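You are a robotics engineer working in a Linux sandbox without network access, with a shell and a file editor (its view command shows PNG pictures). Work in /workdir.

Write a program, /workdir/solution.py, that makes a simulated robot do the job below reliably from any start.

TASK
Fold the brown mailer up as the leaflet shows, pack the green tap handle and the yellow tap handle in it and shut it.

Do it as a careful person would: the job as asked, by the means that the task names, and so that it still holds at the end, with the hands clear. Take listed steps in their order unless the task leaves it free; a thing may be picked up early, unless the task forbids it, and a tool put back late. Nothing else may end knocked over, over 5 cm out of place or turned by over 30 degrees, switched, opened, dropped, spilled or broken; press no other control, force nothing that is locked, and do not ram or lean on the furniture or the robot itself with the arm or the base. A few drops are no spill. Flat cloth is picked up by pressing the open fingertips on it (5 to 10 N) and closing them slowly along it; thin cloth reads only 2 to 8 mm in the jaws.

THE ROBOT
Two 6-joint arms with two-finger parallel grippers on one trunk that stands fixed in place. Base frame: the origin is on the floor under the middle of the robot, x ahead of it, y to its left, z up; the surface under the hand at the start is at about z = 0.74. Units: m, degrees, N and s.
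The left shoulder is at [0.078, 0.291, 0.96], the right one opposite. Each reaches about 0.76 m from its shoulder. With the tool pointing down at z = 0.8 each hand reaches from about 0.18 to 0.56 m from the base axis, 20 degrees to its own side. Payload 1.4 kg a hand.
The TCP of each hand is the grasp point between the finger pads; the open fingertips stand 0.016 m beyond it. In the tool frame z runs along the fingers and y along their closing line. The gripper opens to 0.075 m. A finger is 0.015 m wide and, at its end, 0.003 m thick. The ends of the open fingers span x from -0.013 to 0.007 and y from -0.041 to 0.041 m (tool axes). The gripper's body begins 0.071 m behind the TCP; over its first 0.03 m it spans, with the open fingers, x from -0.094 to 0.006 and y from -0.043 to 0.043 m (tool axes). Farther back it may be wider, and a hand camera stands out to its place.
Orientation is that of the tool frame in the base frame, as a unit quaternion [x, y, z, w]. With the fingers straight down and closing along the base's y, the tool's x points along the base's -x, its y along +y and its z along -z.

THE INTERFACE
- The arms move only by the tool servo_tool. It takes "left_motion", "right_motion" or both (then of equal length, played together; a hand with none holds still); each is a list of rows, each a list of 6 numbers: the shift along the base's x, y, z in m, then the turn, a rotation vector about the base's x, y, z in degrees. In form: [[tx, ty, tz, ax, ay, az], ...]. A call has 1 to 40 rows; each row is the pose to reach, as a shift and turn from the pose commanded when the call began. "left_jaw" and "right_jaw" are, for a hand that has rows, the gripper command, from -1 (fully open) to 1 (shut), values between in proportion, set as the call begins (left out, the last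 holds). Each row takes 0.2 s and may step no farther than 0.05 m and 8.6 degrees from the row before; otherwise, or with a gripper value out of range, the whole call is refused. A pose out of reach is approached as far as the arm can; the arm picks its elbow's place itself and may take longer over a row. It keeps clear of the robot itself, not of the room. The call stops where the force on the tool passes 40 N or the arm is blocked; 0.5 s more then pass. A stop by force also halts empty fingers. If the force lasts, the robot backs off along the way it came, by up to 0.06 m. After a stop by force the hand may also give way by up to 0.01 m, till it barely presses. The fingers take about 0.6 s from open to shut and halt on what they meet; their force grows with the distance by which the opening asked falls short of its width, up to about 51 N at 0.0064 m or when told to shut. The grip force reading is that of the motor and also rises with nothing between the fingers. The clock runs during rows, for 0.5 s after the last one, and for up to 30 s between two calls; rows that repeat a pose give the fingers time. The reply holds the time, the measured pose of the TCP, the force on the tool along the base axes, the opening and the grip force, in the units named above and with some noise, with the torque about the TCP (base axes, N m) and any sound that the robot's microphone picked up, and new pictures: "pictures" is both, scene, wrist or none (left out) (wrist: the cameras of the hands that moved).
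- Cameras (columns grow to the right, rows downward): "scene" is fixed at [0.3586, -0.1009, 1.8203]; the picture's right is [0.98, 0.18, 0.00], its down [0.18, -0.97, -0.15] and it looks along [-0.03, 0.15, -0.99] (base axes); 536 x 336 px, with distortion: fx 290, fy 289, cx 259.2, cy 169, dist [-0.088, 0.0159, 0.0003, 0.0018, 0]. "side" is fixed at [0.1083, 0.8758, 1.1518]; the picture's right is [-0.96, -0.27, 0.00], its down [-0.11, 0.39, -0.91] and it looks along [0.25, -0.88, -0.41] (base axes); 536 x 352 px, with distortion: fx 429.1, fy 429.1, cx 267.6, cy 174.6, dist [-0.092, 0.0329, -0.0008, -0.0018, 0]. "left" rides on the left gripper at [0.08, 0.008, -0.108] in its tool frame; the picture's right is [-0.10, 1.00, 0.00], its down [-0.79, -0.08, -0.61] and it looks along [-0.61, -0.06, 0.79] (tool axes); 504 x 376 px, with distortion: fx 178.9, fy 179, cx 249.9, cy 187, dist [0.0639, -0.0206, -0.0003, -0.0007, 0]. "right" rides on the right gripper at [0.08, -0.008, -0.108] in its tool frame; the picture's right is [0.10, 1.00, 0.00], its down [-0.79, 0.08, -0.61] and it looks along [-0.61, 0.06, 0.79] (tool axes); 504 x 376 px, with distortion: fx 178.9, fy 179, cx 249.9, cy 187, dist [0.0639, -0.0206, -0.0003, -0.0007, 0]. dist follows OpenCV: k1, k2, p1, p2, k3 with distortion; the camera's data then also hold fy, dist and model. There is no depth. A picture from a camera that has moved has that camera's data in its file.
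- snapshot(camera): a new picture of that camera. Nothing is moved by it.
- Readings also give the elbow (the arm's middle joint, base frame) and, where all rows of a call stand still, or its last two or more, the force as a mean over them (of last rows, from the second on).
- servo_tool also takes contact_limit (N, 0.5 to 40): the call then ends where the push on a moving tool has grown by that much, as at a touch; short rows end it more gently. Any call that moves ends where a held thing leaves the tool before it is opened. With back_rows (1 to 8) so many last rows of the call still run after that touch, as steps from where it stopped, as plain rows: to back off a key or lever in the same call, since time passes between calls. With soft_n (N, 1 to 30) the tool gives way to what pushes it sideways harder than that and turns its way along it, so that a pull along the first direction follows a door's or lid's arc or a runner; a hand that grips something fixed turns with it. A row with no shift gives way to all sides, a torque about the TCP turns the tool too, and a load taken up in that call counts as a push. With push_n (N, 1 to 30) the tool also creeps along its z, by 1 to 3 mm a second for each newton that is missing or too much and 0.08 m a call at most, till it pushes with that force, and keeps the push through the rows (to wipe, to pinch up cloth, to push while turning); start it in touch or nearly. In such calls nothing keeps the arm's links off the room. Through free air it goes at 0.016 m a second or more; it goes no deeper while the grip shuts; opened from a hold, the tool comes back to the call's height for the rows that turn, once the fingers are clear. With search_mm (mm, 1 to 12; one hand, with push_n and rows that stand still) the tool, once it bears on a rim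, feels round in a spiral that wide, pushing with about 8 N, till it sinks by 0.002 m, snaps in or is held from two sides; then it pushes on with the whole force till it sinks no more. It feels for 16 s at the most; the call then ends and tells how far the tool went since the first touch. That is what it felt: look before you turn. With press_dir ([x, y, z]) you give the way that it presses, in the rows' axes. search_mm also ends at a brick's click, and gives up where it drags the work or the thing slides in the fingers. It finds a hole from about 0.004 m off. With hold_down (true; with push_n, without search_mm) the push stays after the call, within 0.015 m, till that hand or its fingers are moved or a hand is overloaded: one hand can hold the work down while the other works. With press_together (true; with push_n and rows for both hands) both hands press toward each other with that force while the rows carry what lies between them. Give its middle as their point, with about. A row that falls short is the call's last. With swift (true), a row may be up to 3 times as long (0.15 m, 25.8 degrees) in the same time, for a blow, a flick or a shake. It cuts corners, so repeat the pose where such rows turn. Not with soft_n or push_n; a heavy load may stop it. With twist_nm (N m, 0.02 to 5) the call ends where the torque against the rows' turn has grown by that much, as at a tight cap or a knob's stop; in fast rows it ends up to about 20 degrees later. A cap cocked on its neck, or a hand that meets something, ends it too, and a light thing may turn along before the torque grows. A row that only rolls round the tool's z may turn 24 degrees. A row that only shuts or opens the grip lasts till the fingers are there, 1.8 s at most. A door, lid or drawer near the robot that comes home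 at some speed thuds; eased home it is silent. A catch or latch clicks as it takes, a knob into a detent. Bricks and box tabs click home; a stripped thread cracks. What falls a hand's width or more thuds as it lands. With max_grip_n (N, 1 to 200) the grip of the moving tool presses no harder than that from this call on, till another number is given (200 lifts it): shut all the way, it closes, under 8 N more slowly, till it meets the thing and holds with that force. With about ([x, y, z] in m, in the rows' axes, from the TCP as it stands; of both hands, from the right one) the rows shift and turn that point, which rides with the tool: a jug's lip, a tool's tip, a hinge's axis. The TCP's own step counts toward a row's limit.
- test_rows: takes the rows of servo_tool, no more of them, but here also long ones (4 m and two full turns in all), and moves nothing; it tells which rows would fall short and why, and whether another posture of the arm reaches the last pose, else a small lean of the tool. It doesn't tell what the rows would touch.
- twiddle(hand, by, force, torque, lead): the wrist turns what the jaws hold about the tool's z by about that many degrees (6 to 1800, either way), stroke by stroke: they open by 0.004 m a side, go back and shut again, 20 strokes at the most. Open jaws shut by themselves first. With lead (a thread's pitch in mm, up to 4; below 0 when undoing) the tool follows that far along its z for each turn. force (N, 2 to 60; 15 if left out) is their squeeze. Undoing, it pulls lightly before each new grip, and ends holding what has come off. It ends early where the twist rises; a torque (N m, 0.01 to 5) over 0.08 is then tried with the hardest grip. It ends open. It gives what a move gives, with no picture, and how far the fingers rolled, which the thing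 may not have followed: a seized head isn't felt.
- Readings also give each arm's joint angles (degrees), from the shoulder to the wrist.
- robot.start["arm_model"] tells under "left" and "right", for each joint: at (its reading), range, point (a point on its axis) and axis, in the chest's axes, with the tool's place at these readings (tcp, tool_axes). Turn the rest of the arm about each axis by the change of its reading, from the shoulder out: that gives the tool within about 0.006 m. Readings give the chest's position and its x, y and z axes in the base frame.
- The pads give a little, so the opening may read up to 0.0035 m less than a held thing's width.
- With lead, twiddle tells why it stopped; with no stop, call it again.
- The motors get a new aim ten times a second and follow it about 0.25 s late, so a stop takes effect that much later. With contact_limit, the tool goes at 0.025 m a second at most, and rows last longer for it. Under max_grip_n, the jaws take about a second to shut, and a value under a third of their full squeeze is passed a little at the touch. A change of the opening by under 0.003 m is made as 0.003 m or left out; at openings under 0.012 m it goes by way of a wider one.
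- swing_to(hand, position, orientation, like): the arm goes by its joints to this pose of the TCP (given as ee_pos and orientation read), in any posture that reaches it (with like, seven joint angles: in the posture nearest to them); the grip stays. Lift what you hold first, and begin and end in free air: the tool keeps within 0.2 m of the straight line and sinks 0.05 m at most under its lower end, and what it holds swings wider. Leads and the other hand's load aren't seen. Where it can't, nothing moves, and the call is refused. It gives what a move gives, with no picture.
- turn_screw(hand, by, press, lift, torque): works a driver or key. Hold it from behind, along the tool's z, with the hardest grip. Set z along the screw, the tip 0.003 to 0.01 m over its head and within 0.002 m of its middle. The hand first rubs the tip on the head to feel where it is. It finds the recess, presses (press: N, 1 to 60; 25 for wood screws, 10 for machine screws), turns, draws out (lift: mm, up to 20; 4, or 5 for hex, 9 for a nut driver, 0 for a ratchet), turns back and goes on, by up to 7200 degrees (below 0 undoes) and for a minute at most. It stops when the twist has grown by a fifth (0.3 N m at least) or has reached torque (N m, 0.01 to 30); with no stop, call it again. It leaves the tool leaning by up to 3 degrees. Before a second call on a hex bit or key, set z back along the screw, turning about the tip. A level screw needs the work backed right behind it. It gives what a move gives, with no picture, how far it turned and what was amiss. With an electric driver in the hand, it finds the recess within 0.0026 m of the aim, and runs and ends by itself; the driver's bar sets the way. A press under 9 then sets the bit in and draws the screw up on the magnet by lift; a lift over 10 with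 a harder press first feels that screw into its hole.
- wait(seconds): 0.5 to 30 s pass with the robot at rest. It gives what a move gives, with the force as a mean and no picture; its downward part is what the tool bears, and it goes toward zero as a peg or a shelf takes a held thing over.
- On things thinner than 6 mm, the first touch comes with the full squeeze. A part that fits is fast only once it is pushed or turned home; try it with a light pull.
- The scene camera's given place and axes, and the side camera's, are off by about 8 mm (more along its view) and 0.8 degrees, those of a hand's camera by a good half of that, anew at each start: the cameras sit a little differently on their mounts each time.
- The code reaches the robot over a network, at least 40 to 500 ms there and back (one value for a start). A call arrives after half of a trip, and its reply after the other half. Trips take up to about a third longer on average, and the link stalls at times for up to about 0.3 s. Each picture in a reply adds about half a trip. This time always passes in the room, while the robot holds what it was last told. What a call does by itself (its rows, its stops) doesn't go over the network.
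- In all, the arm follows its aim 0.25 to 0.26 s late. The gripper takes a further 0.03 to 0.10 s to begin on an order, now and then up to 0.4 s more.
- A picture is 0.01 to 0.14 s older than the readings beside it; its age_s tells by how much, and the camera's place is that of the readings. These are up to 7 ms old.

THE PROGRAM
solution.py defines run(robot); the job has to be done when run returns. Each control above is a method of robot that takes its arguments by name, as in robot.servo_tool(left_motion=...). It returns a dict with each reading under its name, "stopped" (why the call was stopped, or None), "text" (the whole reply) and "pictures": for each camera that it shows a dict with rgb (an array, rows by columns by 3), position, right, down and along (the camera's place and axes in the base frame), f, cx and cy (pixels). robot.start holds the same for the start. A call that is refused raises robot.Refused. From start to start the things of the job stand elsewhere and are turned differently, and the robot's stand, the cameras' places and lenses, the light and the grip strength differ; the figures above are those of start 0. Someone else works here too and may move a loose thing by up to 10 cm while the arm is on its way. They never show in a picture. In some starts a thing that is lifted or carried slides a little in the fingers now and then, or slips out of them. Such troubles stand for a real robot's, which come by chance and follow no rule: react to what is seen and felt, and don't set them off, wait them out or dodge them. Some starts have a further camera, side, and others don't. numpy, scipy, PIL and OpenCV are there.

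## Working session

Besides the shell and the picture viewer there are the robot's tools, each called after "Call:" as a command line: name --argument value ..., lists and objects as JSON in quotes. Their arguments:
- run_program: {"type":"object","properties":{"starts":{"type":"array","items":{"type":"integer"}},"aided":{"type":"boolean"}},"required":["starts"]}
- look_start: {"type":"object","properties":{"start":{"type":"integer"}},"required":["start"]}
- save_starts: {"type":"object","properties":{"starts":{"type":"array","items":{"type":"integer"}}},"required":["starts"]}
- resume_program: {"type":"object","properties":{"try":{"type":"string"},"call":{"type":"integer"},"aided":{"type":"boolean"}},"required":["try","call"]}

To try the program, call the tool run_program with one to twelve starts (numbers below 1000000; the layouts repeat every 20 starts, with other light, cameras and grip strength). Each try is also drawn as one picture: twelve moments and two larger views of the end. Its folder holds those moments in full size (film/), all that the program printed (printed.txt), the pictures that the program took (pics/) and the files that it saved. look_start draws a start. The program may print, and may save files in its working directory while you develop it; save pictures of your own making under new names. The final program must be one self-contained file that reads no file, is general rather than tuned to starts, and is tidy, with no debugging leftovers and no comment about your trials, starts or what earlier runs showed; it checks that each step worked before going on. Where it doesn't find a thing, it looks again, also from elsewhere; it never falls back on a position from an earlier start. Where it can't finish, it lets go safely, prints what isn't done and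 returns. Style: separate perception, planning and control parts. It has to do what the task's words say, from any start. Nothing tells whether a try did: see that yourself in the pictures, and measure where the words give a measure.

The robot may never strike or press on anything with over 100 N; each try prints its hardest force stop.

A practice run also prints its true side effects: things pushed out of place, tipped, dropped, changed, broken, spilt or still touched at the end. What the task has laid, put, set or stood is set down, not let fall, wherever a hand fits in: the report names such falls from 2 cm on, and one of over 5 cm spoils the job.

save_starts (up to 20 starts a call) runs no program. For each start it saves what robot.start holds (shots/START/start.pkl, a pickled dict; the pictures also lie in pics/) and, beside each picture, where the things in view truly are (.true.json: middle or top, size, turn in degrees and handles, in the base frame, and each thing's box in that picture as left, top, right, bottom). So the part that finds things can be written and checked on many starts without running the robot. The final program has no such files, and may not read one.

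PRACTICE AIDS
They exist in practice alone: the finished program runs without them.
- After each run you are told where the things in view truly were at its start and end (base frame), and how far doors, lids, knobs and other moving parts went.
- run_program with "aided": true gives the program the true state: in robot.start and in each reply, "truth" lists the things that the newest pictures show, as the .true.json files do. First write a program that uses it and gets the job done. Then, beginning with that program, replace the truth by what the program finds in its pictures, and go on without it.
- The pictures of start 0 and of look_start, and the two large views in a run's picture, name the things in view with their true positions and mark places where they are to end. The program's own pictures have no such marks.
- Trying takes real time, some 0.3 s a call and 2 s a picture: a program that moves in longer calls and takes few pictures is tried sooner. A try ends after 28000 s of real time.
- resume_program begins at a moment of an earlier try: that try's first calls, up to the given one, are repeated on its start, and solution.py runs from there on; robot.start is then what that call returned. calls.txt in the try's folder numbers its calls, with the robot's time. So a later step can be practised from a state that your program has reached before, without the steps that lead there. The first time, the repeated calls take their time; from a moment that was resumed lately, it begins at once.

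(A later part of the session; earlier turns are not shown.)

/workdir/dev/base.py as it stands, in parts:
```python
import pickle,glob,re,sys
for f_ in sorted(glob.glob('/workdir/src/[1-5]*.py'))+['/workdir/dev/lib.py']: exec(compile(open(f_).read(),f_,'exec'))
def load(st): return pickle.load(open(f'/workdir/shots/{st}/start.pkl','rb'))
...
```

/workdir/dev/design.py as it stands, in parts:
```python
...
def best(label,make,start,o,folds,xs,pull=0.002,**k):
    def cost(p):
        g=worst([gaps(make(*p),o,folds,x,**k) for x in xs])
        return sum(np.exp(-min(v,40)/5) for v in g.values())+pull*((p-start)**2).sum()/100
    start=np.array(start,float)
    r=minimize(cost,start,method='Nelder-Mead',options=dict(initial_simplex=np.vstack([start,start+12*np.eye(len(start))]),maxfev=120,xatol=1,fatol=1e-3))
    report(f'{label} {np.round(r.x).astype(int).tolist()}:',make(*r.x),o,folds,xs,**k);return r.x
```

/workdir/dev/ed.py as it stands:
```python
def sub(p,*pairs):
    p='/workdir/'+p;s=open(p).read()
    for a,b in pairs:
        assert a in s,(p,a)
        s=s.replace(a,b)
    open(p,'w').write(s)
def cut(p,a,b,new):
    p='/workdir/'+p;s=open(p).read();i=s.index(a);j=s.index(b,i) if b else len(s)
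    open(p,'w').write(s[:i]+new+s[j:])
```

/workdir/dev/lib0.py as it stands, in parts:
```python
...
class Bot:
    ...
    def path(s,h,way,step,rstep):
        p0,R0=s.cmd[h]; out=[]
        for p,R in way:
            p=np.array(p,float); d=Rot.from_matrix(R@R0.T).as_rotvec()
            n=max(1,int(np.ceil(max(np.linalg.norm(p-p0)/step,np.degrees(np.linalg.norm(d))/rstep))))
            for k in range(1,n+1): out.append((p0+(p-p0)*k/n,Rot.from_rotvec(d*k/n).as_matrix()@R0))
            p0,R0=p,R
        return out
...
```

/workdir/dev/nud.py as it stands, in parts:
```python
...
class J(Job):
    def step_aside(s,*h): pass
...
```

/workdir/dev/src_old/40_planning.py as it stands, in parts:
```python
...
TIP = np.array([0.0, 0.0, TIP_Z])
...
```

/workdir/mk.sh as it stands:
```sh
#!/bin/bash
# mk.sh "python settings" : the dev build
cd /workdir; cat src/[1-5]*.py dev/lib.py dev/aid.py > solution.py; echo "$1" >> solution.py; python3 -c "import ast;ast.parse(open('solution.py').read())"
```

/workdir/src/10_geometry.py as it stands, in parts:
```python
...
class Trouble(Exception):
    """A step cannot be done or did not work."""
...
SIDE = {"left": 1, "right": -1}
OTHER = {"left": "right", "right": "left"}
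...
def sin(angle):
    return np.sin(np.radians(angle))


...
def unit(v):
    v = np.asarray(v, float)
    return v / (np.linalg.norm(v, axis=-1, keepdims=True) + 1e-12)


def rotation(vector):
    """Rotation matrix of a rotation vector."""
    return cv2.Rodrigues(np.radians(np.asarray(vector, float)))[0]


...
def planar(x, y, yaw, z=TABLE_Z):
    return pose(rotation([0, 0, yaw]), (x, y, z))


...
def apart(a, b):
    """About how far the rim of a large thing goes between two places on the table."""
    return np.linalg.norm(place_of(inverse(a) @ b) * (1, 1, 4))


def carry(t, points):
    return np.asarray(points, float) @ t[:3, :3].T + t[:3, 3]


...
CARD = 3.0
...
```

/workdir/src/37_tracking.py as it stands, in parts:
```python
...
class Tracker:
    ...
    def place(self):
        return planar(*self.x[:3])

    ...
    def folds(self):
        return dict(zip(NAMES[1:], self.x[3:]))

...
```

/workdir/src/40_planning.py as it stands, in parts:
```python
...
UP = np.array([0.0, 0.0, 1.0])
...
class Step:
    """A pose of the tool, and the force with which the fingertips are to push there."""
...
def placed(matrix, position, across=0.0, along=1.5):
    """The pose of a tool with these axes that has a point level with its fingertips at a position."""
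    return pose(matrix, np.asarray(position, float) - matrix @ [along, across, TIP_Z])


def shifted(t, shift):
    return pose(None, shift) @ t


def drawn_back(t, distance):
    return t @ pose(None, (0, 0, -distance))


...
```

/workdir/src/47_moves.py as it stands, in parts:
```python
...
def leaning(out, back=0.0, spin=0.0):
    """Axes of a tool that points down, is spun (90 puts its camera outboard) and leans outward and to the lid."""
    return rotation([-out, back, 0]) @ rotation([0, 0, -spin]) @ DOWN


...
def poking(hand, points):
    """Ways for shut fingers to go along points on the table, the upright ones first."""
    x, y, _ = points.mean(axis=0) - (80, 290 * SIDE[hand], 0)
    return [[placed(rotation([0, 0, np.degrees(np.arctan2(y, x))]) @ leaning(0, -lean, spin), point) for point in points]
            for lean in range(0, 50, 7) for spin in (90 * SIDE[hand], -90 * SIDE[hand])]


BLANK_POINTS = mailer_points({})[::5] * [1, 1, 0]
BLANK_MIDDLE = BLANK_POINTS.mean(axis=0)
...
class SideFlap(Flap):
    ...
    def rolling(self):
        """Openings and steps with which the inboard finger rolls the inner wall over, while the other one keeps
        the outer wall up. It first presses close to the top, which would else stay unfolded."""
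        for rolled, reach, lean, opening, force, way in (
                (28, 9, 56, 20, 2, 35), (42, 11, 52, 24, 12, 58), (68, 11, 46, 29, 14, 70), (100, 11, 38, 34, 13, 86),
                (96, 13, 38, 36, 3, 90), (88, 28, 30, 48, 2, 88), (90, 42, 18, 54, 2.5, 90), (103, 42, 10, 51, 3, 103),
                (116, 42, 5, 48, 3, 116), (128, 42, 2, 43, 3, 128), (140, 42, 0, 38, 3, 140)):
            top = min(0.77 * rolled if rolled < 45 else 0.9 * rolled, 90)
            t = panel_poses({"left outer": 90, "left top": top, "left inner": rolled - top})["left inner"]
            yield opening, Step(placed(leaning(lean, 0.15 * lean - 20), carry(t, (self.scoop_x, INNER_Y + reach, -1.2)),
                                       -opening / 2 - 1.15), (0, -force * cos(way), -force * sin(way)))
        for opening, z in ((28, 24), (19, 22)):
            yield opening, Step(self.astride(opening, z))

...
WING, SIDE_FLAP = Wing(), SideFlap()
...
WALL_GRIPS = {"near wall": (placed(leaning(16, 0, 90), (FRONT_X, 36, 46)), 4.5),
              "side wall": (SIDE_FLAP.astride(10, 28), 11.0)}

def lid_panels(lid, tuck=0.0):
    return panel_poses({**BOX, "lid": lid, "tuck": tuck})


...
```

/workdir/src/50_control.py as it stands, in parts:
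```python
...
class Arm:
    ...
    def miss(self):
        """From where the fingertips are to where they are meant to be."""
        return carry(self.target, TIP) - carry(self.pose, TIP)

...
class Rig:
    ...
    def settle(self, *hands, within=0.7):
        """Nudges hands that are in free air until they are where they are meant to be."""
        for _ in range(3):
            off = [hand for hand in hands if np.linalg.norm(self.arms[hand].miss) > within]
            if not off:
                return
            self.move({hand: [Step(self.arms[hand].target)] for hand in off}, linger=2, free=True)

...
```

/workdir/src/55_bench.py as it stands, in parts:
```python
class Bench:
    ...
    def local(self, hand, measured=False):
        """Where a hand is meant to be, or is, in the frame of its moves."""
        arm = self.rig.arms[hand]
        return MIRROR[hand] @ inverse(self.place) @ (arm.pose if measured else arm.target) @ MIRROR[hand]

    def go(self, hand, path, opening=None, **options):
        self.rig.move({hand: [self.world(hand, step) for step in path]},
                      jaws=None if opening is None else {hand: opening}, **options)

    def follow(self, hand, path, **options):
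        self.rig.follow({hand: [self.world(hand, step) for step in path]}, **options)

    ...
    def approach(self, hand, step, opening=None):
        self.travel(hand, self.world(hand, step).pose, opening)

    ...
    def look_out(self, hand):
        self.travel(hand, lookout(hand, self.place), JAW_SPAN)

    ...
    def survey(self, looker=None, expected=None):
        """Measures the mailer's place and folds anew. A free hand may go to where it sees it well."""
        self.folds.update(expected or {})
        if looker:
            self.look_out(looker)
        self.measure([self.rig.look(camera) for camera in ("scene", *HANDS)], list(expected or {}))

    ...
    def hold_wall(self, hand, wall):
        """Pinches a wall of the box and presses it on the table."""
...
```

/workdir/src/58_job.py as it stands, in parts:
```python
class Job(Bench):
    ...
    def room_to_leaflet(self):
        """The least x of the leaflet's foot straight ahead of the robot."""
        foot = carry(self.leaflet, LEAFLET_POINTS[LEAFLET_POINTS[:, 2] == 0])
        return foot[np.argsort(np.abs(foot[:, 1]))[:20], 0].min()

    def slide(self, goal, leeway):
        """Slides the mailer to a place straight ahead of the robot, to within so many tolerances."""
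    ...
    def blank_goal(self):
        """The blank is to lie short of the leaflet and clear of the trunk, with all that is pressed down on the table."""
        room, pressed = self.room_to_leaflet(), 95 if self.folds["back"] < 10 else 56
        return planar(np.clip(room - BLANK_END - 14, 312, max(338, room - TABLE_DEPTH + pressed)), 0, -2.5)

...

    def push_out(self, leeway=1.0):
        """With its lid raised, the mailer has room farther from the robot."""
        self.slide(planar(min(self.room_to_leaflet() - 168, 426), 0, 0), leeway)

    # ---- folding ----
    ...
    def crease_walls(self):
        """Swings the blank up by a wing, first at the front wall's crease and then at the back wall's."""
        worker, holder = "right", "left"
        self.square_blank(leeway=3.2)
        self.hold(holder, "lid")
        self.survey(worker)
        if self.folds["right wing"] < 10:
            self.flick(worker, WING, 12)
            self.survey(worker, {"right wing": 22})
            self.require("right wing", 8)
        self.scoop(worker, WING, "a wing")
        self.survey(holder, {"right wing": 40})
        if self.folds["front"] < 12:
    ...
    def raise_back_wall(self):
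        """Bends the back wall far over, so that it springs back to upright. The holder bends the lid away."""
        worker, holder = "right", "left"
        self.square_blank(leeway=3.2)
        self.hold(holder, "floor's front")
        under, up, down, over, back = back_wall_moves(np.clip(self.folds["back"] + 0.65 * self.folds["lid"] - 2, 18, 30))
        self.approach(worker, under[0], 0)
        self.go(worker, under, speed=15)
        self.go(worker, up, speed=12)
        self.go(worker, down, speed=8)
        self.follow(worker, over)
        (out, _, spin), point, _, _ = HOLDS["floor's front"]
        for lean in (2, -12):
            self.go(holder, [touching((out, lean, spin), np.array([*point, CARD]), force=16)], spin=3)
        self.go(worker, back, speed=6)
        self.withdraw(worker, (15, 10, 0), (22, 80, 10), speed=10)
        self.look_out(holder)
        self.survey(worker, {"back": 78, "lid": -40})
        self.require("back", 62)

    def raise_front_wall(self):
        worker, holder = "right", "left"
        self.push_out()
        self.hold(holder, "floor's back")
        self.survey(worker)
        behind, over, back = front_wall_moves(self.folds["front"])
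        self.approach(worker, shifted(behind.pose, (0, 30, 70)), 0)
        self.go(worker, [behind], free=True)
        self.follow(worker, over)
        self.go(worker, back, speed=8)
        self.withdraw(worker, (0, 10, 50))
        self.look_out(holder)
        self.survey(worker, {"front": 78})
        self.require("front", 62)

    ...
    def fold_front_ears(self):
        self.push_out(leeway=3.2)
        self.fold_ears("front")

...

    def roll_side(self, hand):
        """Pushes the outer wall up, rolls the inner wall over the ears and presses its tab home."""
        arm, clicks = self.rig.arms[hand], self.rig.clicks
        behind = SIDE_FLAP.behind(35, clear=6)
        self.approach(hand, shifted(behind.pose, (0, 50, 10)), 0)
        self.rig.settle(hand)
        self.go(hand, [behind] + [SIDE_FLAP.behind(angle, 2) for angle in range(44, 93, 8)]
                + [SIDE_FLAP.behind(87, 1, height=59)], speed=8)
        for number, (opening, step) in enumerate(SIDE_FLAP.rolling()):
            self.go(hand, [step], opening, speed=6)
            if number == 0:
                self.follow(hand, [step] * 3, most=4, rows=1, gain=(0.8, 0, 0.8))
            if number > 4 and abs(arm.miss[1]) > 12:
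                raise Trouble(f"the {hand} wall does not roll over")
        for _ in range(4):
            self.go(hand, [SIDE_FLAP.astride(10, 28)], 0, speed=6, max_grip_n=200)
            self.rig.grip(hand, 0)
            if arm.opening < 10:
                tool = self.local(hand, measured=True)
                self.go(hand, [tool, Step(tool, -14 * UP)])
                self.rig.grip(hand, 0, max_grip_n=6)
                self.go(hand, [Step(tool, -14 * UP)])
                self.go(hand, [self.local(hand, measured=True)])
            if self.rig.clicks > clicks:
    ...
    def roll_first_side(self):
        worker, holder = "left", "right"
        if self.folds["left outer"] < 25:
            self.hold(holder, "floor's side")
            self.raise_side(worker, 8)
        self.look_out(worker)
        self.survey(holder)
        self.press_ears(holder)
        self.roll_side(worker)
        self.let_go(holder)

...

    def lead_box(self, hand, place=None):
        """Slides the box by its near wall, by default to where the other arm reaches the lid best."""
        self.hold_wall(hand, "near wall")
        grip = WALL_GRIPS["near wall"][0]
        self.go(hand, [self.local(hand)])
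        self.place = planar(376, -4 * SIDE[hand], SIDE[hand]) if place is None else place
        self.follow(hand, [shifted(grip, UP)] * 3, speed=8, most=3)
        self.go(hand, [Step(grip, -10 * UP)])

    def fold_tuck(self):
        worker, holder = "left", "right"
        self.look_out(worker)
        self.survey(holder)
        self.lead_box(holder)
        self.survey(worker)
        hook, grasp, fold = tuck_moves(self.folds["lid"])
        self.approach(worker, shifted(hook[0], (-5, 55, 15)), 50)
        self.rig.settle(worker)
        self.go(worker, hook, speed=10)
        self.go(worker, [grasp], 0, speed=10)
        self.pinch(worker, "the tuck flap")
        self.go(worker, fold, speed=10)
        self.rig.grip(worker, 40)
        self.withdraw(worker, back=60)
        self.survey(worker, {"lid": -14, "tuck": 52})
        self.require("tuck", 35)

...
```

```bash
cd /workdir; cat > /tmp/e.py <<'EOF'
import sys; sys.path.insert(0,'/workdir/dev')
from ed import *
sub('src/58_job.py',('95 if self.folds["back"] < 10 else 56','95 if self.folds["back"] < 45 else 56'),
 ('np.array([*point, CARD]), force=16)], spin=3)','np.array([*point, CARD]), force=14)], spin=3)'),
 ('''    def push_out(self, leeway=1.0):
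        """With its lid raised, the mailer has room farther from the robot."""
        self.slide(planar(min(self.room_to_leaflet() - 168, 426), 0, 0), leeway)
''','''    def box_goal(self):
        """With its lid raised, the mailer has room farther from the robot."""
        return planar(min(self.room_to_leaflet() - 168, 426), 0, 0)

    def lead_box(self, hand, place):
        """Slides the box by its near wall."""
        self.hold_wall(hand, "near wall")
        grip = WALL_GRIPS["near wall"][0]
        self.go(hand, [self.local(hand)])
        self.place = place
        self.follow(hand, [shifted(grip, UP)] * 3, speed=8, most=3)
        self.go(hand, [Step(grip, -10 * UP)])

    def bring_back(self):
        """Returns a box that has drifted to where both arms can work at it."""
        if apart(self.place, self.box_goal()) > 55:
            hand = "left" if self.place[1, 3] > 0 else "right"
            self.step_aside(OTHER[hand])
            self.survey(hand)
            self.lead_box(hand, self.box_goal())
            self.look_out(hand)
            self.survey(OTHER[hand])
'''),
 ('self.push_out()','self.slide(self.box_goal(), leeway=1.0)'),('self.push_out(leeway=3.2)','self.slide(self.box_goal(), leeway=3.2)'),
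 ('''        worker, holder = "left", "right"
        if self.folds["left outer"] < 25:''','''        worker, holder = "left", "right"
        self.bring_back()
        if self.folds["left outer"] < 25:'''),
 ('''        worker, holder = "right", "left"
        self.hold_wall(holder, "side wall")''','''        worker, holder = "right", "left"
        self.bring_back()
        self.hold_wall(holder, "side wall")'''),
 ('self.lead_box(holder)','self.lead_box(holder, lid_work(holder))'),
)
cut('src/58_job.py','''    def lead_box(self, hand, place=None):''','    def fold_tuck','')
cut('src/58_job.py','''    def roll_side(self, hand):''','''        for _ in range(4):
            self.go(hand, [SIDE_FLAP.astride''','''    def fold_top(self, hand, keys):
        """Presses the top of an upright side wall over. A fingertip that comes too low slides off, and is set higher.
        Tells by how much."""
        (wide, touch), (wider, press) = keys
        for higher in (0, 6, 12):
            self.go(hand, [raised(touch, higher)], wide, speed=6)
            self.follow(hand, [raised(touch, higher)] * 3, most=4, rows=1, gain=(0.8, 0, 0.8))
            self.go(hand, [raised(press, higher)], wider, speed=6)
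            _, inward, sunk = carry(self.local(hand), TIP) - carry(self.local(hand, measured=True), TIP)
            if sunk - inward < 11:
                return higher
            self.go(hand, [shifted(touch.pose, (0, 10, -8)), shifted(touch.pose, (0, 8, higher + 6))], wide, speed=6)
        raise Trouble(f"the top of the {hand} wall does not fold")

    def roll_side(self, hand):
        """Pushes the outer wall up, rolls the inner wall over the ears and presses its tab home."""
        arm, clicks, keys = self.rig.arms[hand], self.rig.clicks, list(SIDE_FLAP.rolling())
        behind = SIDE_FLAP.behind(35, clear=6)
        self.approach(hand, shifted(behind.pose, (0, 50, 10)), 0)
        self.rig.settle(hand)
        self.go(hand, [behind] + [SIDE_FLAP.behind(angle, 2) for angle in range(44, 93, 8)]
                + [SIDE_FLAP.behind(87, 1, height=59)], speed=8)
        higher = self.fold_top(hand, keys[:2])
        for number, (opening, step) in enumerate(keys[2:]):
            self.go(hand, [raised(step, higher / (number + 1))], opening, speed=6)
            if number > 2 and abs(arm.miss[1]) > 12:
                raise Trouble(f"the {hand} wall does not roll over")
''')
sub('src/40_planning.py',('def drawn_back(','''def raised(step, height):
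    return Step(shifted(step.pose, height * UP), step.push)


def drawn_back('''))
sub('src/47_moves.py',('(28, 9, 56, 20, 2, 35), (42, 11, 52, 24, 12, 58), (68, 11,','(28, 11, 56, 20, 2, 35), (42, 12, 52, 24, 12, 58), (68, 12,'),
('''def lid_panels(''','''def lid_work(holder):
    """Where a hand holds the box so that the other one reaches the lid best."""
    return planar(376, -4 * SIDE[holder], SIDE[holder])


def lid_panels('''),
('''    """Ways for shut fingers to go along points on the table, the upright ones first."""
    x, y, _ = points.mean(axis=0) - (80, 290 * SIDE[hand], 0)
    return [[placed(rotation([0, 0, np.degrees(np.arctan2(y, x))]) @ leaning(0, -lean, spin), point) for point in points]
            for lean in range(0, 50, 7) for spin in (90 * SIDE[hand], -90 * SIDE[hand])]
''','''    """Ways for shut fingers to go along points on the table, the upright ones first.
    Fingers that point the way they go would dig in."""
    x, y, _ = points.mean(axis=0) - (80, 290 * SIDE[hand], 0)
    outward = (unit(np.diff(points[:-1], axis=0)) @ unit((x, y, 0))).max()
    return [[placed(rotation([0, 0, np.degrees(np.arctan2(y, x))]) @ leaning(0, -lean, spin), point) for point in points]
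            for lean in range(0, 50, 7) if outward * sin(lean) < 0.15 for spin in (90 * SIDE[hand], -90 * SIDE[hand])]
'''))
EOF
python3 /tmp/e.py; cd dev; timeout 400 python3 nud.py 2 14 | cut -c1-200; cd ..; ./mk.sh "UNTIL=10;TRIES=2;TRACE=('roll_side','fold_top','lead_box');PEEK=();RESUME=('095_start220',8)"
```

```text
781 [ 512. -140. -152.] ok 5 fails 12 5s r7[528, -118, -142]g76 r28[472, -65, -122]g89 r0[495, 87, -95]g53 r7[543, 97, -63]g22 l21[447, 5, -28]g66
710 [467.  58. 141.] ok 5 fails 2 2s r0[417, 83, 117]g69 l0[428, -70, 90]g48 l0[476, -82, 62]g22 r7[376, 11, 29]g67 r0[316, 22, 2]g125
600 [276. -40.  43.] ok 0 fails 0 0s 
710 [381.  58. -12.] ok 0 fails 0 0s 
600 [387. 114. 151.] ok 8 fails 138 18s l0[293, 21, 116]g82 l7[293, 26, 119]g86 l0[294, 20, 117]g82 l0[295, 13, 114]g78 l0[304, -143, 89]g62 r0[327, 22, 68]g45 r14[258, -13, 38]g89 l0[273, -53, 4]g58
780 [ 568.  -87. -140.] ok 4 fails 2 2s r42[482, -21, -118]g73 r0[485, 131, -89]g62 r7[526, 143, -59]g37 l14[431, 44, -26]g79
600 [263. -60.  35.] ok 0 fails 0 0s 
710 [447. -45. -47.] ok 1 fails 0 1s r28[331, 12, -24]g108
710 [ 439.  -60. -132.] ok 5 fails 34 12s r7[445, -30, -119]g41 l0[416, -73, -104]g60 r0[459, -71, -71]g22 l49[396, -38, -39]g63 l14[319, -41, -8]g119
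615 [357.  71.  85.] ok 3 fails 0 1s l14[303, 21, 53]g88 r7[228, 5, 23]g115 l0[234, -22, 0]g114
600 [338. -97. 100.] ok 3 fails 10 2s r14[300, -157, 68]g101 l0[326, -173, 46]g37 r0[259, -68, 15]g66
600 [ 375. -131. -157.] the mailer does not come round 24 fails 764 67s r0[291, -27, -122]g90 r0[292, -21, -120]g86 r0[291, -27, -122]g90 r0[293, -20, -120]g85 r0[293, -14, -117]g81 r7[294, -19, -121]
600 [ 425.    2. -178.] ok 13 fails 255 24s l28[385, 133, -145]g45 l0[298, 70, -116]g76 r0[298, 76, -114]g73 l7[298, 69, -116]g75 r0[298, 74, -113]g73 l7[298, 66, -115]g75 r0[298, 73, -113]g73 r0[304,
780 [429.  48.  31.] ok 0 fails 0 0s 
```

Call:
resume_program --try "095_start220" --call 455 --aided true

```text
start 220: the program ran to its end; ended at 1164 s after 200 calls; force stops 0; side effects: none; picture: runs/096_start220/film.png
truly, at the start (base frame, m): brown mailer middle [0.266, 0.028, 0.741], turned -76.0 degrees; green tap handle middle [0.395, 0.402, 0.749], turned 145.0 degrees; brown mailer inside top [0.27, 0.029, 0.743], turned -76.0 degrees; yellow tap handle middle [0.473, -0.235, 0.749], turned -28.0 degrees; brown mailer left lid wing middle [0.395, 0.179, 0.741], turned to 0.0 degrees (shut 90.0, open 0.0); brown mailer left back ear middle [0.314, 0.166, 0.741], turned to 0.0 degrees (shut 90.0, open 0.0); brown mailer left inner wall middle [0.216, 0.222, 0.741], turned to -0.0 degrees (shut 90.0, open 0.0); brown mailer left wall top middle [0.225, 0.19, 0.741], turned to -0.0 degrees (shut 90.0, open 0.0); brown mailer left outer wall middle [0.233, 0.157, 0.741], turned to -0.0 degrees (shut 90.0, open 0.0); brown mailer lid middle [0.424, 0.068, 0.741], turned to -0.0 degrees (shut 90.0, open 0.0); brown mailer back wall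 middle [0.346, 0.048, 0.741], turned to -0.0 degrees (shut 90.0, open 0.0); brown mailer tuck flap middle [0.498, 0.088, 0.741], turned to -0.0 degrees (shut 90.0, open 0.0); brown mailer left front ear middle [0.158, 0.126, 0.741], turned to -0.0 degrees (shut 90.0, open 0.0); brown mailer front wall middle [0.187, 0.007, 0.741], turned to 0.0 degrees (shut 90.0, open 0.0); leaflet middle [0.688, 0.125, 0.873], turned -89.0 degrees; brown mailer right lid wing middle [0.452, -0.042, 0.741], turned to 0.0 degrees (shut 90.0, open 0.0)
truly, at the end (base frame, m): brown mailer middle [0.436, -0.001, 0.741], turned -84.0 degrees; green tap handle middle [0.422, 0.403, 0.749], turned 180.0 degrees; brown mailer inside top [0.44, -0.001, 0.743], turned -84.0 degrees; yellow tap handle middle [0.404, -0.422, 0.749], turned -1.0 degrees; brown mailer right wall top middle [0.446, -0.101, 0.803], turned to 86.5 degrees (shut 90.0, open 0.0); brown mailer right front ear middle [0.416, -0.104, 0.771], turned to 89.4 degrees (shut 90.0, open 0.0); brown mailer right inner wall middle [0.445, -0.097, 0.773], turned to 92.8 degrees (shut 90.0, open 0.0); brown mailer right outer wall middle [0.446, -0.104, 0.772], turned to 89.5 degrees (shut 90.0, open 0.0); brown mailer right back ear middle [0.475, -0.098, 0.771], turned to 89.4 degrees (shut 90.0, open 0.0); brown mailer left lid wing middle [0.506, 0.121, 0.843], turned to 0.1 degrees (shut 90.0, open 0.0); brown mailer front wall middle [0.384, -0.006, 0.772], turned to 88.9 degrees (shut 90.0, open 0.0); brown mailer right lid wing middle [0.523, -0.106, 0.847], turned to 20.5 degrees (shut 90.0, open 0.0); brown mailer back wall middle [0.487, 0.004, 0.772], turned to 88.8 degrees (shut 90.0, open 0.0); brown mailer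 left wall top middle [0.425, 0.098, 0.803], turned to 80.5 degrees (shut 90.0, open 0.0); brown mailer lid middle [0.517, 0.007, 0.843], turned to -34.9 degrees (shut 90.0, open 0.0); brown mailer left back ear middle [0.455, 0.101, 0.771], turned to 89.4 degrees (shut 90.0, open 0.0)
truly, parts that move: brown mailer left lid wing turns from 90 (shut) to 0 (open) degrees: 0 at the start, 0 to 0.2 on the way, 0.1 at the end; brown mailer left back ear turns from 90 (shut) to 0 (open) degrees: 0 at the start, -27.9 to 168.6 on the way, 89.4 at the end; brown mailer left inner wall turns from 90 (shut) to 0 (open) degrees: -0 at the start, -1.4 to 111.4 on the way, 98.8 at the end; brown mailer left wall top turns from 90 (shut) to 0 (open) degrees: -0 at the start, -0.1 to 99.6 on the way, 80.5 at the end; brown mailer left outer wall turns from 90 (shut) to 0 (open) degrees: -0 at the start, -0 to 90.4 on the way, 89.6 at the end; brown mailer lid turns from 90 (shut) to 0 (open) degrees: -0 at the start, -73.3 to 7.7 on the way, -34.9 at the end; brown mailer back wall turns from 90 (shut) to 0 (open) degrees: -0 at the start, -0 to 147.1 on the way, 88.8 at the end; brown mailer tuck flap turns from 90 (shut) to 0 (open) degrees: -0 at the start, -4.3 to 0.9 on the way, 0.7 at the end
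END t 1163.6
```

```bash
cd /workdir; cat runs/096_start220/log.txt | cut -c1-150 | head -40; ./mk.sh "UNTIL=13;TRIES=1;TRACE=('fold_wing',);PEEK=('scene','right','left');RESUME=('095_start228',12)"
```

```text
== 8 roll the left wall in call 455 t 0
30 raise_side c468 [423.8, 3.5, 5.8] d[0, 0, 0] e[-2.3, -1.3, -0.9] fit215  | 
  pinch a side wall 2.2
31 raise_side c484 [422.6, 5.3, 6.4] d[-1, 2, 1] e[-2.5, -1.4, -1.3] fit220 Lt=21 | Rbe~82/86
32 roll_first_side c489 [424.0, 6.2, 6.6] d[1, 1, 0] e[-1.0, -1.5, -1.0] fit377 Lo=37 | 
33 press_ears c502 [423.4, 5.8, 6.6] d[-1, 0, 0] e[-1.6, -1.9, -1.0] fit280 B=81 F=89 | Rbe~84/88
34 press_ears c506 [423.4, 5.9, 6.6] d[0, 0, 0] e[-1.6, -1.8, -1.0] fit285 B=85 Rbe=89 Rfe=87 | Rbe~85/89
35 press_ears c510 [423.5, 5.7, 6.6] d[0, 0, 0] e[-1.5, -2.1, -1.0] fit272  | Rbe~85/90
  c514 l -6,110,61 m-1,0,0 p0,-1,0 o0 box2,2,0 Lo=88
  c516 l -7,106,66 m1,-2,5 p0,-2,-1 o20 box2,1,0 Lo=90 Lt=26
  c518 l -7,106,66 m1,-1,5 p0,-2,-1 o20 box2,1,0 
  c520 l -7,104,68 m1,1,3 p0,-2,1 o20 box2,1,0 Lt=29
  c522 l -6,102,75 m1,3,-4 p-1,-2,1 o20 box2,1,0 Lt=26
  c524 l -10,97,64 m4,6,5 p1,-6,-10 o25 box2,1,1 Lt=51 Li=7
  c526 l -12,95,48 m6,4,14 p1,-5,-13 o27 box2,1,1 Lt=99 Li=16
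  c528 l -13,99,39 m8,2,13 p0,-1,-13 o35 box2,1,1 Li=34
  c530 l -9,97,49 m4,2,4 p0,0,-3 o35 box2,1,1 Lo=84 Lt=88 Li=26
  c532 l -9,91,51 m4,1,4 p0,0,-2 o48 box2,1,0 Lt=83 Li=21
  c534 l -9,83,52 m4,-1,6 p0,0,-2 o54 box2,1,0 Lo=87
  c536 l -9,84,45 m4,-2,6 p0,1,-3 o51 box2,1,0 Lo=88 Lt=92 Li=22
  c538 l -10,86,39 m4,-3,6 p0,1,-3 o48 box2,1,0 Lt=98 Li=29
  c540 l -10,87,34 m3,-2,4 p0,2,-2 o43 box2,1,0 Li=36
  c542 l -9,92,29 m3,-4,4 p0,2,-2 o38 box2,1,0 Li=48
  c544 l -9,93,27 m2,-2,-3 p0,0,0 o27 box2,1,0 Li=59
  STOP stopped in row 3 (left hand): the held thing left the tool; the commanded pose is now the measured o
  c547 l -8,95,27 m1,0,-5 p0,0,0 o19 box2,1,0 Lt=82 Li=84
  c549 l -7,100,29 m0,0,0 p0,0,0 o9 box2,0,0 Lt=69 Li=111 Rbe=95 Rfe=94
  c552 l -9,101,25 m2,-1,4 p0,0,-14 o9 box2,0,0 
  c555 l -9,100,24 m2,0,5 p0,0,-14 o9 box2,0,0 Lt=80 Li=100
  c557 l -8,99,26 m-2,1,-2 p0,0,0 o9 box2,0,0 
  c560 l -9,100,24 m0,0,0 p0,0,-10 o9 box2,0,0 
== 9 roll the right wall in call 562 t 1026
36 roll_second_side c566 [424.1, 5.1, 6.1] d[1, -1, 0] e[-2.0, -0.6, -0.5] fit287 Rbe=86 Rfe=90 | 
37 raise_side c579 [424.4, 10.9, 6.1] d[0, 6, 0] e[-1.5, -1.8, -0.5] fit280 Ri=4 | 
  pinch a side wall 2.2
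38 raise_side c597 [424.1, 9.2, 5.8] d[0, -2, 0] e[-1.9, -1.6, -0.9] fit296 Rt=22 | Ri~1/4
  c603 r -7,107,61 m1,-3,-1 p0,1,0 o0 box2,1,1 Rbe=89 Ro=89
  c605 r -4,101,68 m-1,-4,3 p0,2,-1 o20 box2,1,1 Rt=34 Ri=7
  c607 r -4,101,67 m-1,-4,3 p0,2,-1 o20 box2,1,1 
  c609 r -10,100,70 m5,-4,1 p-1,2,0 o20 box2,1,1 Rt=31
```

Call:
resume_program --try "095_start228" --call 805 --aided true

```text
start 228: the program ran to its end; ended at 1873 s after 215 calls; force stops 0; side effects: none; picture: runs/097_start228/film.png
truly, at the start (base frame, m): brown mailer middle [0.266, -0.018, 0.741], turned -105.0 degrees; green tap handle middle [0.432, 0.332, 0.749], turned -152.0 degrees; brown mailer inside top [0.27, -0.019, 0.743], turned -105.0 degrees; yellow tap handle middle [0.372, -0.281, 0.749], turned -135.0 degrees; brown mailer left inner wall middle [0.316, 0.176, 0.741], turned to -0.0 degrees (shut 90.0, open 0.0); brown mailer left wall top middle [0.308, 0.144, 0.741], turned to -0.0 degrees (shut 90.0, open 0.0); brown mailer left outer wall middle [0.299, 0.111, 0.741], turned to -0.0 degrees (shut 90.0, open 0.0); brown mailer left back ear middle [0.374, 0.08, 0.741], turned to 0.0 degrees (shut 90.0, open 0.0); brown mailer right back ear middle [0.313, -0.157, 0.741], turned to 0.0 degrees (shut 90.0, open 0.0); brown mailer right outer wall middle [0.232, -0.148, 0.741], turned to -0.0 degrees (shut 90.0, open 0.0); brown mailer right wall top middle [0.223, -0.181, 0.741], turned to -0.0 degrees (shut 90.0, open 0.0); brown mailer right lid wing middle [0.394, -0.17, 0.741], turned to 0.0 degrees (shut 90.0, open 0.0); brown mailer left front ear middle [0.218, 0.12, 0.741], turned to -0.0 degrees (shut 90.0, open 0.0); brown mailer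 left lid wing middle [0.452, 0.051, 0.741], turned to 0.0 degrees (shut 90.0, open 0.0); brown mailer back wall middle [0.345, -0.039, 0.741], turned to -0.0 degrees (shut 90.0, open 0.0); brown mailer right inner wall middle [0.215, -0.213, 0.741], turned to -0.0 degrees (shut 90.0, open 0.0)
truly, at the end (base frame, m): brown mailer middle [0.381, 0.002, 0.741], turned -88.0 degrees; green tap handle middle [0.4, 0.003, 0.752], turned 94.0 degrees; brown mailer inside top [0.385, 0.002, 0.743], turned -88.0 degrees; yellow tap handle middle [0.36, -0.001, 0.752], turned -89.0 degrees
truly, parts that move: brown mailer left inner wall turns from 90 (shut) to 0 (open) degrees: -0 at the start, -0 to 111.8 on the way, 97.2 at the end; brown mailer left wall top turns from 90 (shut) to 0 (open) degrees: -0 at the start, -0.1 to 99.7 on the way, 82 at the end; brown mailer left outer wall turns from 90 (shut) to 0 (open) degrees: -0 at the start, -0 to 90.4 on the way, 89.6 at the end; brown mailer left back ear turns from 90 (shut) to 0 (open) degrees: 0 at the start, -29.1 to 166.3 on the way, 89.5 at the end; brown mailer right back ear turns from 90 (shut) to 0 (open) degrees: 0 at the start, -29.1 to 167.5 on the way, 89.5 at the end; brown mailer right outer wall turns from 90 (shut) to 0 (open) degrees: -0 at the start, -0 to 90.4 on the way, 89.7 at the end; brown mailer right wall top turns from 90 (shut) to 0 (open) degrees: -0 at the start, -0.1 to 88.7 on the way, 78 at the end; brown mailer right lid wing turns from 90 (shut) to 0 (open) degrees: 0 at the start, 0 to 98.1 on the way, 24.6 at the end
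Try 1 to fold the wings: the right fingers did not get hold of a folded wing.
TROUBLE 12 fold the wings
```

```bash
cd /workdir; cat runs/097_start228/log.txt | cut -c1-150; cat dev/pc.py
```

```text
== 12 fold the wings call 805 t 0
  c812 l 91,127,100 m-1,0,-2 p0,0,0 o54 box1,0,1 
  c816 l 82,127,100 m1,1,0 p-1,0,0 o54 box1,0,1 Lw=6
  c820 l 74,127,103 m1,1,0 p-1,0,0 o54 box1,0,1 Lw=9
  c824 l 70,126,105 m-2,1,-1 p-1,0,0 o54 box1,0,1 Lw=11
  c828 l 63,125,107 m-3,0,-2 p-2,0,0 o54 box1,0,1 
  c832 l 59,124,107 m-4,-1,-3 p-2,-1,0 o54 box1,0,1 Lw=16
  c836 l 54,120,104 m-3,-1,-2 p-2,-2,-1 o54 box0,0,1 Lw=30
  c840 l 44,110,100 m4,4,2 p-3,-3,-1 o54 box0,0,1 Lw=58
  c844 l 47,106,105 m-1,2,-2 p-1,-3,0 o54 box0,0,1 Lw=61
  c848 l 45,103,103 m-1,0,-1 p-1,-2,0 o54 box0,0,1 Lw=69
  c852 l 45,94,104 m0,2,-2 p-1,-2,0 o54 box0,0,1 lid=-1 Lw=91
  c856 l 44,86,106 m1,5,-3 p1,-3,0 o54 box0,0,1 lid=-5 Lw=104
  c860 l 49,85,105 m-2,0,-2 p1,-2,0 o54 box0,0,1 Lw=108
  c864 l 52,77,105 m-1,2,-2 p2,-2,-1 o54 box0,0,1 lid=-8 Lw=120
  c868 l 57,70,108 m-3,4,-5 p2,-3,0 o54 box0,0,1 lid=-10 Lw=131
  c872 l 62,69,105 m-3,0,-3 p2,-1,-1 o54 box0,0,1 Lw=136
  c876 l 63,67,103 m-2,-1,-2 p1,-1,-1 o54 box0,0,1 Lw=139
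  c880 l 45,63,101 m0,-2,1 p0,0,0 o34 box1,0,1 lid=-8
  c884 l 50,62,102 m-1,-1,0 p0,0,0 o18 box1,0,1 tuck=48 Lw=156
  c888 l 50,62,103 m0,-1,0 p0,0,0 o6 box1,0,1 lid=-0 Lw=172
  pinch a folded wing 6.1
  c893 l 53,68,104 m1,0,-1 p0,0,0 o54 box1,0,1 lid=-6 Lw=134
  c897 l 51,113,104 m-2,-1,-1 p0,0,0 o54 box1,0,1 Lw=101
56 fold_wing c902 [372.4, 0.0, -1.2] d[-1, -1, 0] e[-1.9, -0.4, -0.6] fit177  | Rt~83/79
57 fold_wings c909 [375.3, 0.9, -0.9] d[3, 1, 0] e[0.1, -1.6, -0.3] fit338  | Rt~83/79
  pinch the near wall 2.6
58 fold_wings c924 [371.4, 0.0, 1.4] d[-5, 4, 0] e[-0.9, -0.4, 0.0] fit182  | Rt~83/79
  c932 r 89,128,99 m-1,0,-1 p0,0,0 o54 box1,0,0 
  c936 r 80,127,101 m2,-1,1 p-1,0,0 o54 box1,0,0 
  c940 r 73,127,101 m1,-1,2 p-1,0,0 o54 box1,0,0 Rw=22
  c944 r 66,127,102 m2,0,2 p-1,0,0 o54 box1,0,0 Rw=27
  c948 r 60,125,105 m0,0,-1 p-1,0,1 o54 box1,0,0 Rw=31
  c952 r 56,122,102 m0,0,2 p-2,1,0 o54 box1,0,0 Rw=37
  c956 r 51,119,99 m0,1,4 p-2,1,0 o54 box1,0,0 Rw=43
  c960 r 48,113,103 m-1,-1,-1 p-2,1,2 o54 box1,0,0 Rw=53
  c964 r 46,109,96 m0,0,6 p-1,3,0 o54 box1,0,0 Rw=67
  c968 r 47,103,104 m-2,0,-2 p-2,2,2 o54 box1,0,0 Rw=76
  c972 r 37,93,101 m7,-4,2 p-2,2,2 o54 box1,0,0 Rw=95
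  c976 r 40,88,97 m5,-3,6 p1,3,0 o54 box1,0,0 lid=-10 Rw=98
  c980 r 47,85,100 m0,0,4 p1,2,1 o54 box2,1,1 lid=-15 Rw=86
  c984 r 51,79,100 m-1,1,3 p1,1,2 o54 box5,2,2 lid=-9 Rw=54
  c988 r 55,72,103 m-1,-2,0 p2,3,0 o54 box5,2,2 Rw=47
  c992 r 62,68,103 m-3,-1,0 p2,1,0 o54 box5,2,2 Rw=41
  c996 r 63,67,105 m-2,0,-3 p1,0,1 o54 box5,2,2 
  c1000 r 47,63,97 m-2,2,6 p0,0,0 o34 box5,2,2 lid=-3
  c1004 r 53,64,101 m-4,3,2 p0,0,0 o18 box4,4,2 Rw=24
  c1008 r 51,66,102 m-2,5,1 p0,0,0 o2 box2,4,1 lid=-1 Rw=4
  pinch a folded wing 2.2
Try 1 to fold the wings: the right fingers did not get hold of a folded wing.
  at ['fold_wings:2435', 'fold_wing:2420', 'pinch:2627', 'pinch:1912']
  state F=91 lid=-1 Lbe=90 Lfe=90 Lo=90 Lt=82 Li=97 Rbe=90 Ro=90 Rt=78 Ri=101 Rw=4
TROUBLE 12 fold the wings
import sys,glob,cv2,numpy as np
def pics(run):
    d='/workdir/runs/'+run
    calls=[int(l.split()[0]) for l in open(d+'/calls.txt') if 'snapshot' in l]
    fs=sorted((f for f in glob.glob(d+'/pics/*.png') if not f.split('/')[-1].startswith('000')),key=lambda f:int(f.split('/')[-1].split('_')[0]))
    return dict(zip(calls[len(calls)-len(fs):],fs))
if __name__=='__main__':
    ims=[]
    for a in sys.argv[1:]:
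        run,cs=a.split(':');P=pics(run)
        for c in cs.split(','):
            im=cv2.imread(P[int(c)]);im=cv2.resize(im,(504,376));cv2.putText(im,run[-3:]+' '+c,(5,20),0,.6,(0,0,255),2);ims.append(im)
    cols=3;rows=(len(ims)+2)//3;W=np.zeros((376*rows,504*cols,3),np.uint8)
    for k,i in enumerate(ims): W[376*(k//3):376*(k//3+1),504*(k%3):504*(k%3+1)]=i
    cv2.imwrite('/workdir/v/s.png',W)
```

```bash
cd /workdir; python3 dev/pc.py 097_start228:963,971,975,979,983,987,972,976,980
```

```text
(no output)
```

View /workdir/v/s.png

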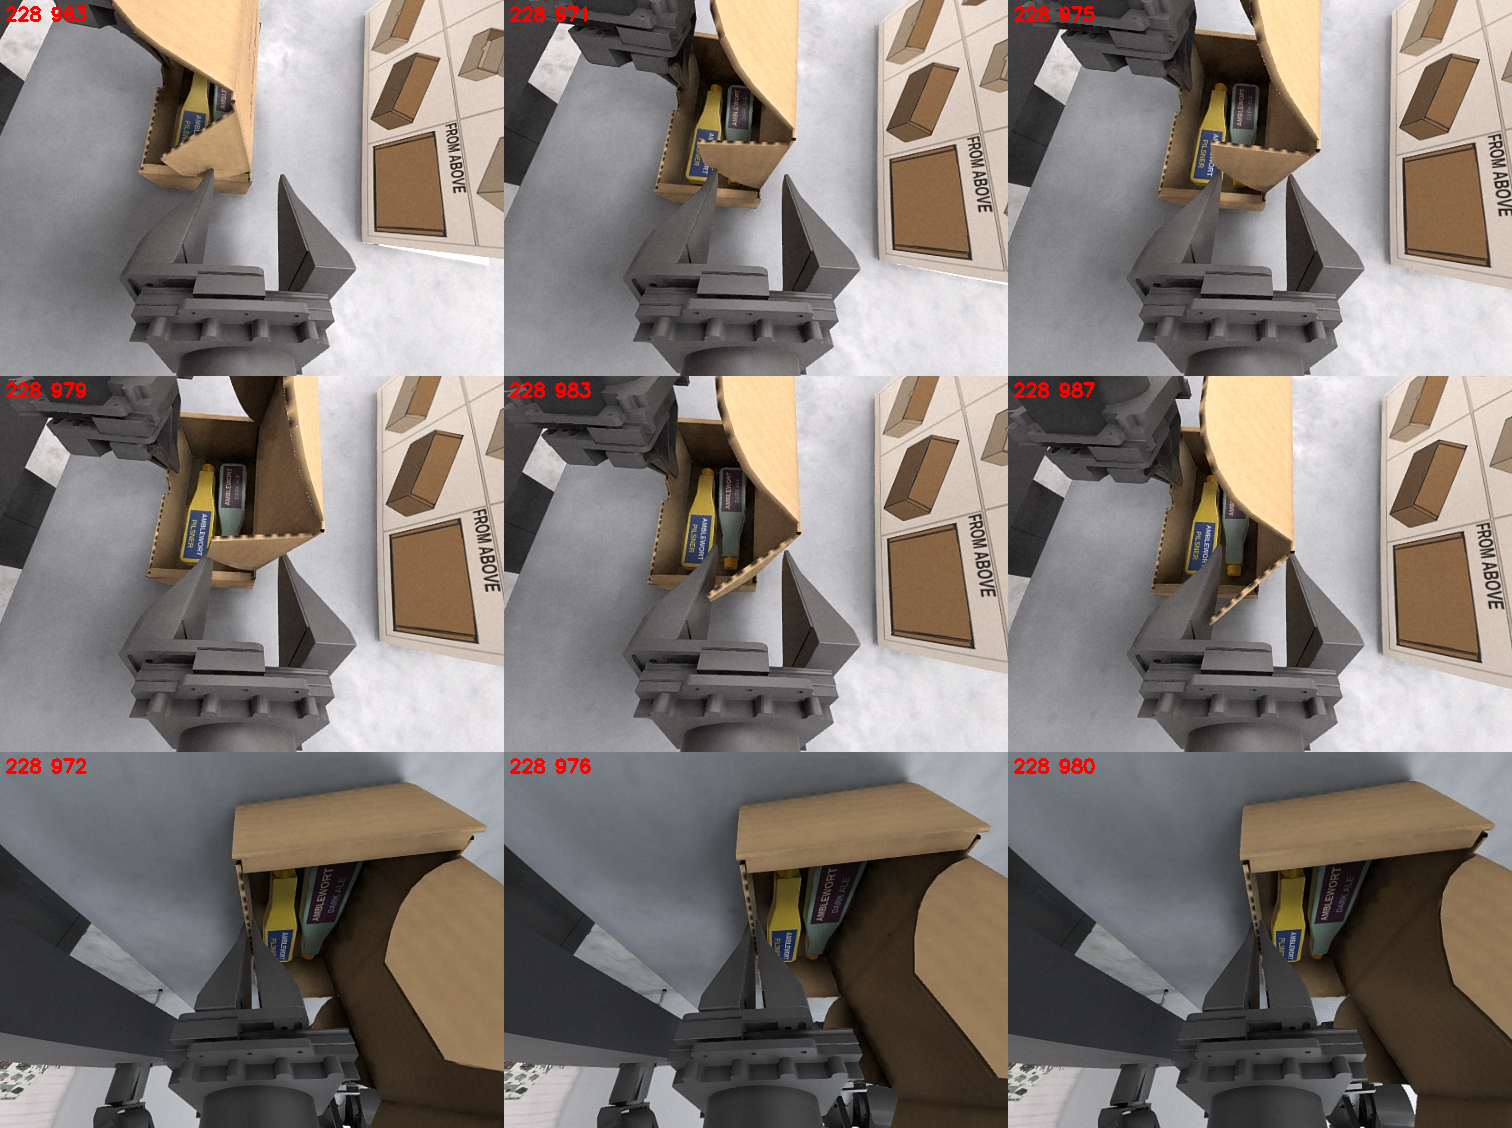

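```bash
cd /workdir; ls; wc -l src/*; cat mk.sh
```

```text
dev
mk.sh
pics
runs
shots
solution.py
src
src_bak_0030
start0
tab.py
v
   219 src/10_geometry.py
   164 src/20_kinematics.py
   223 src/30_perception.py
    91 src/32_finding.py
    62 src/35_calibration.py
   184 src/37_tracking.py
    67 src/40_planning.py
    91 src/45_routes.py
   412 src/47_moves.py
   227 src/50_control.py
   194 src/55_bench.py
   592 src/58_job.py
  2526 total
#!/bin/bash
# mk.sh "python settings" : the dev build
cd /workdir; cat src/[1-5]*.py dev/lib.py dev/aid.py > solution.py; echo "$1" >> solution.py; python3 -c "import ast;ast.parse(open('solution.py').read())"
```

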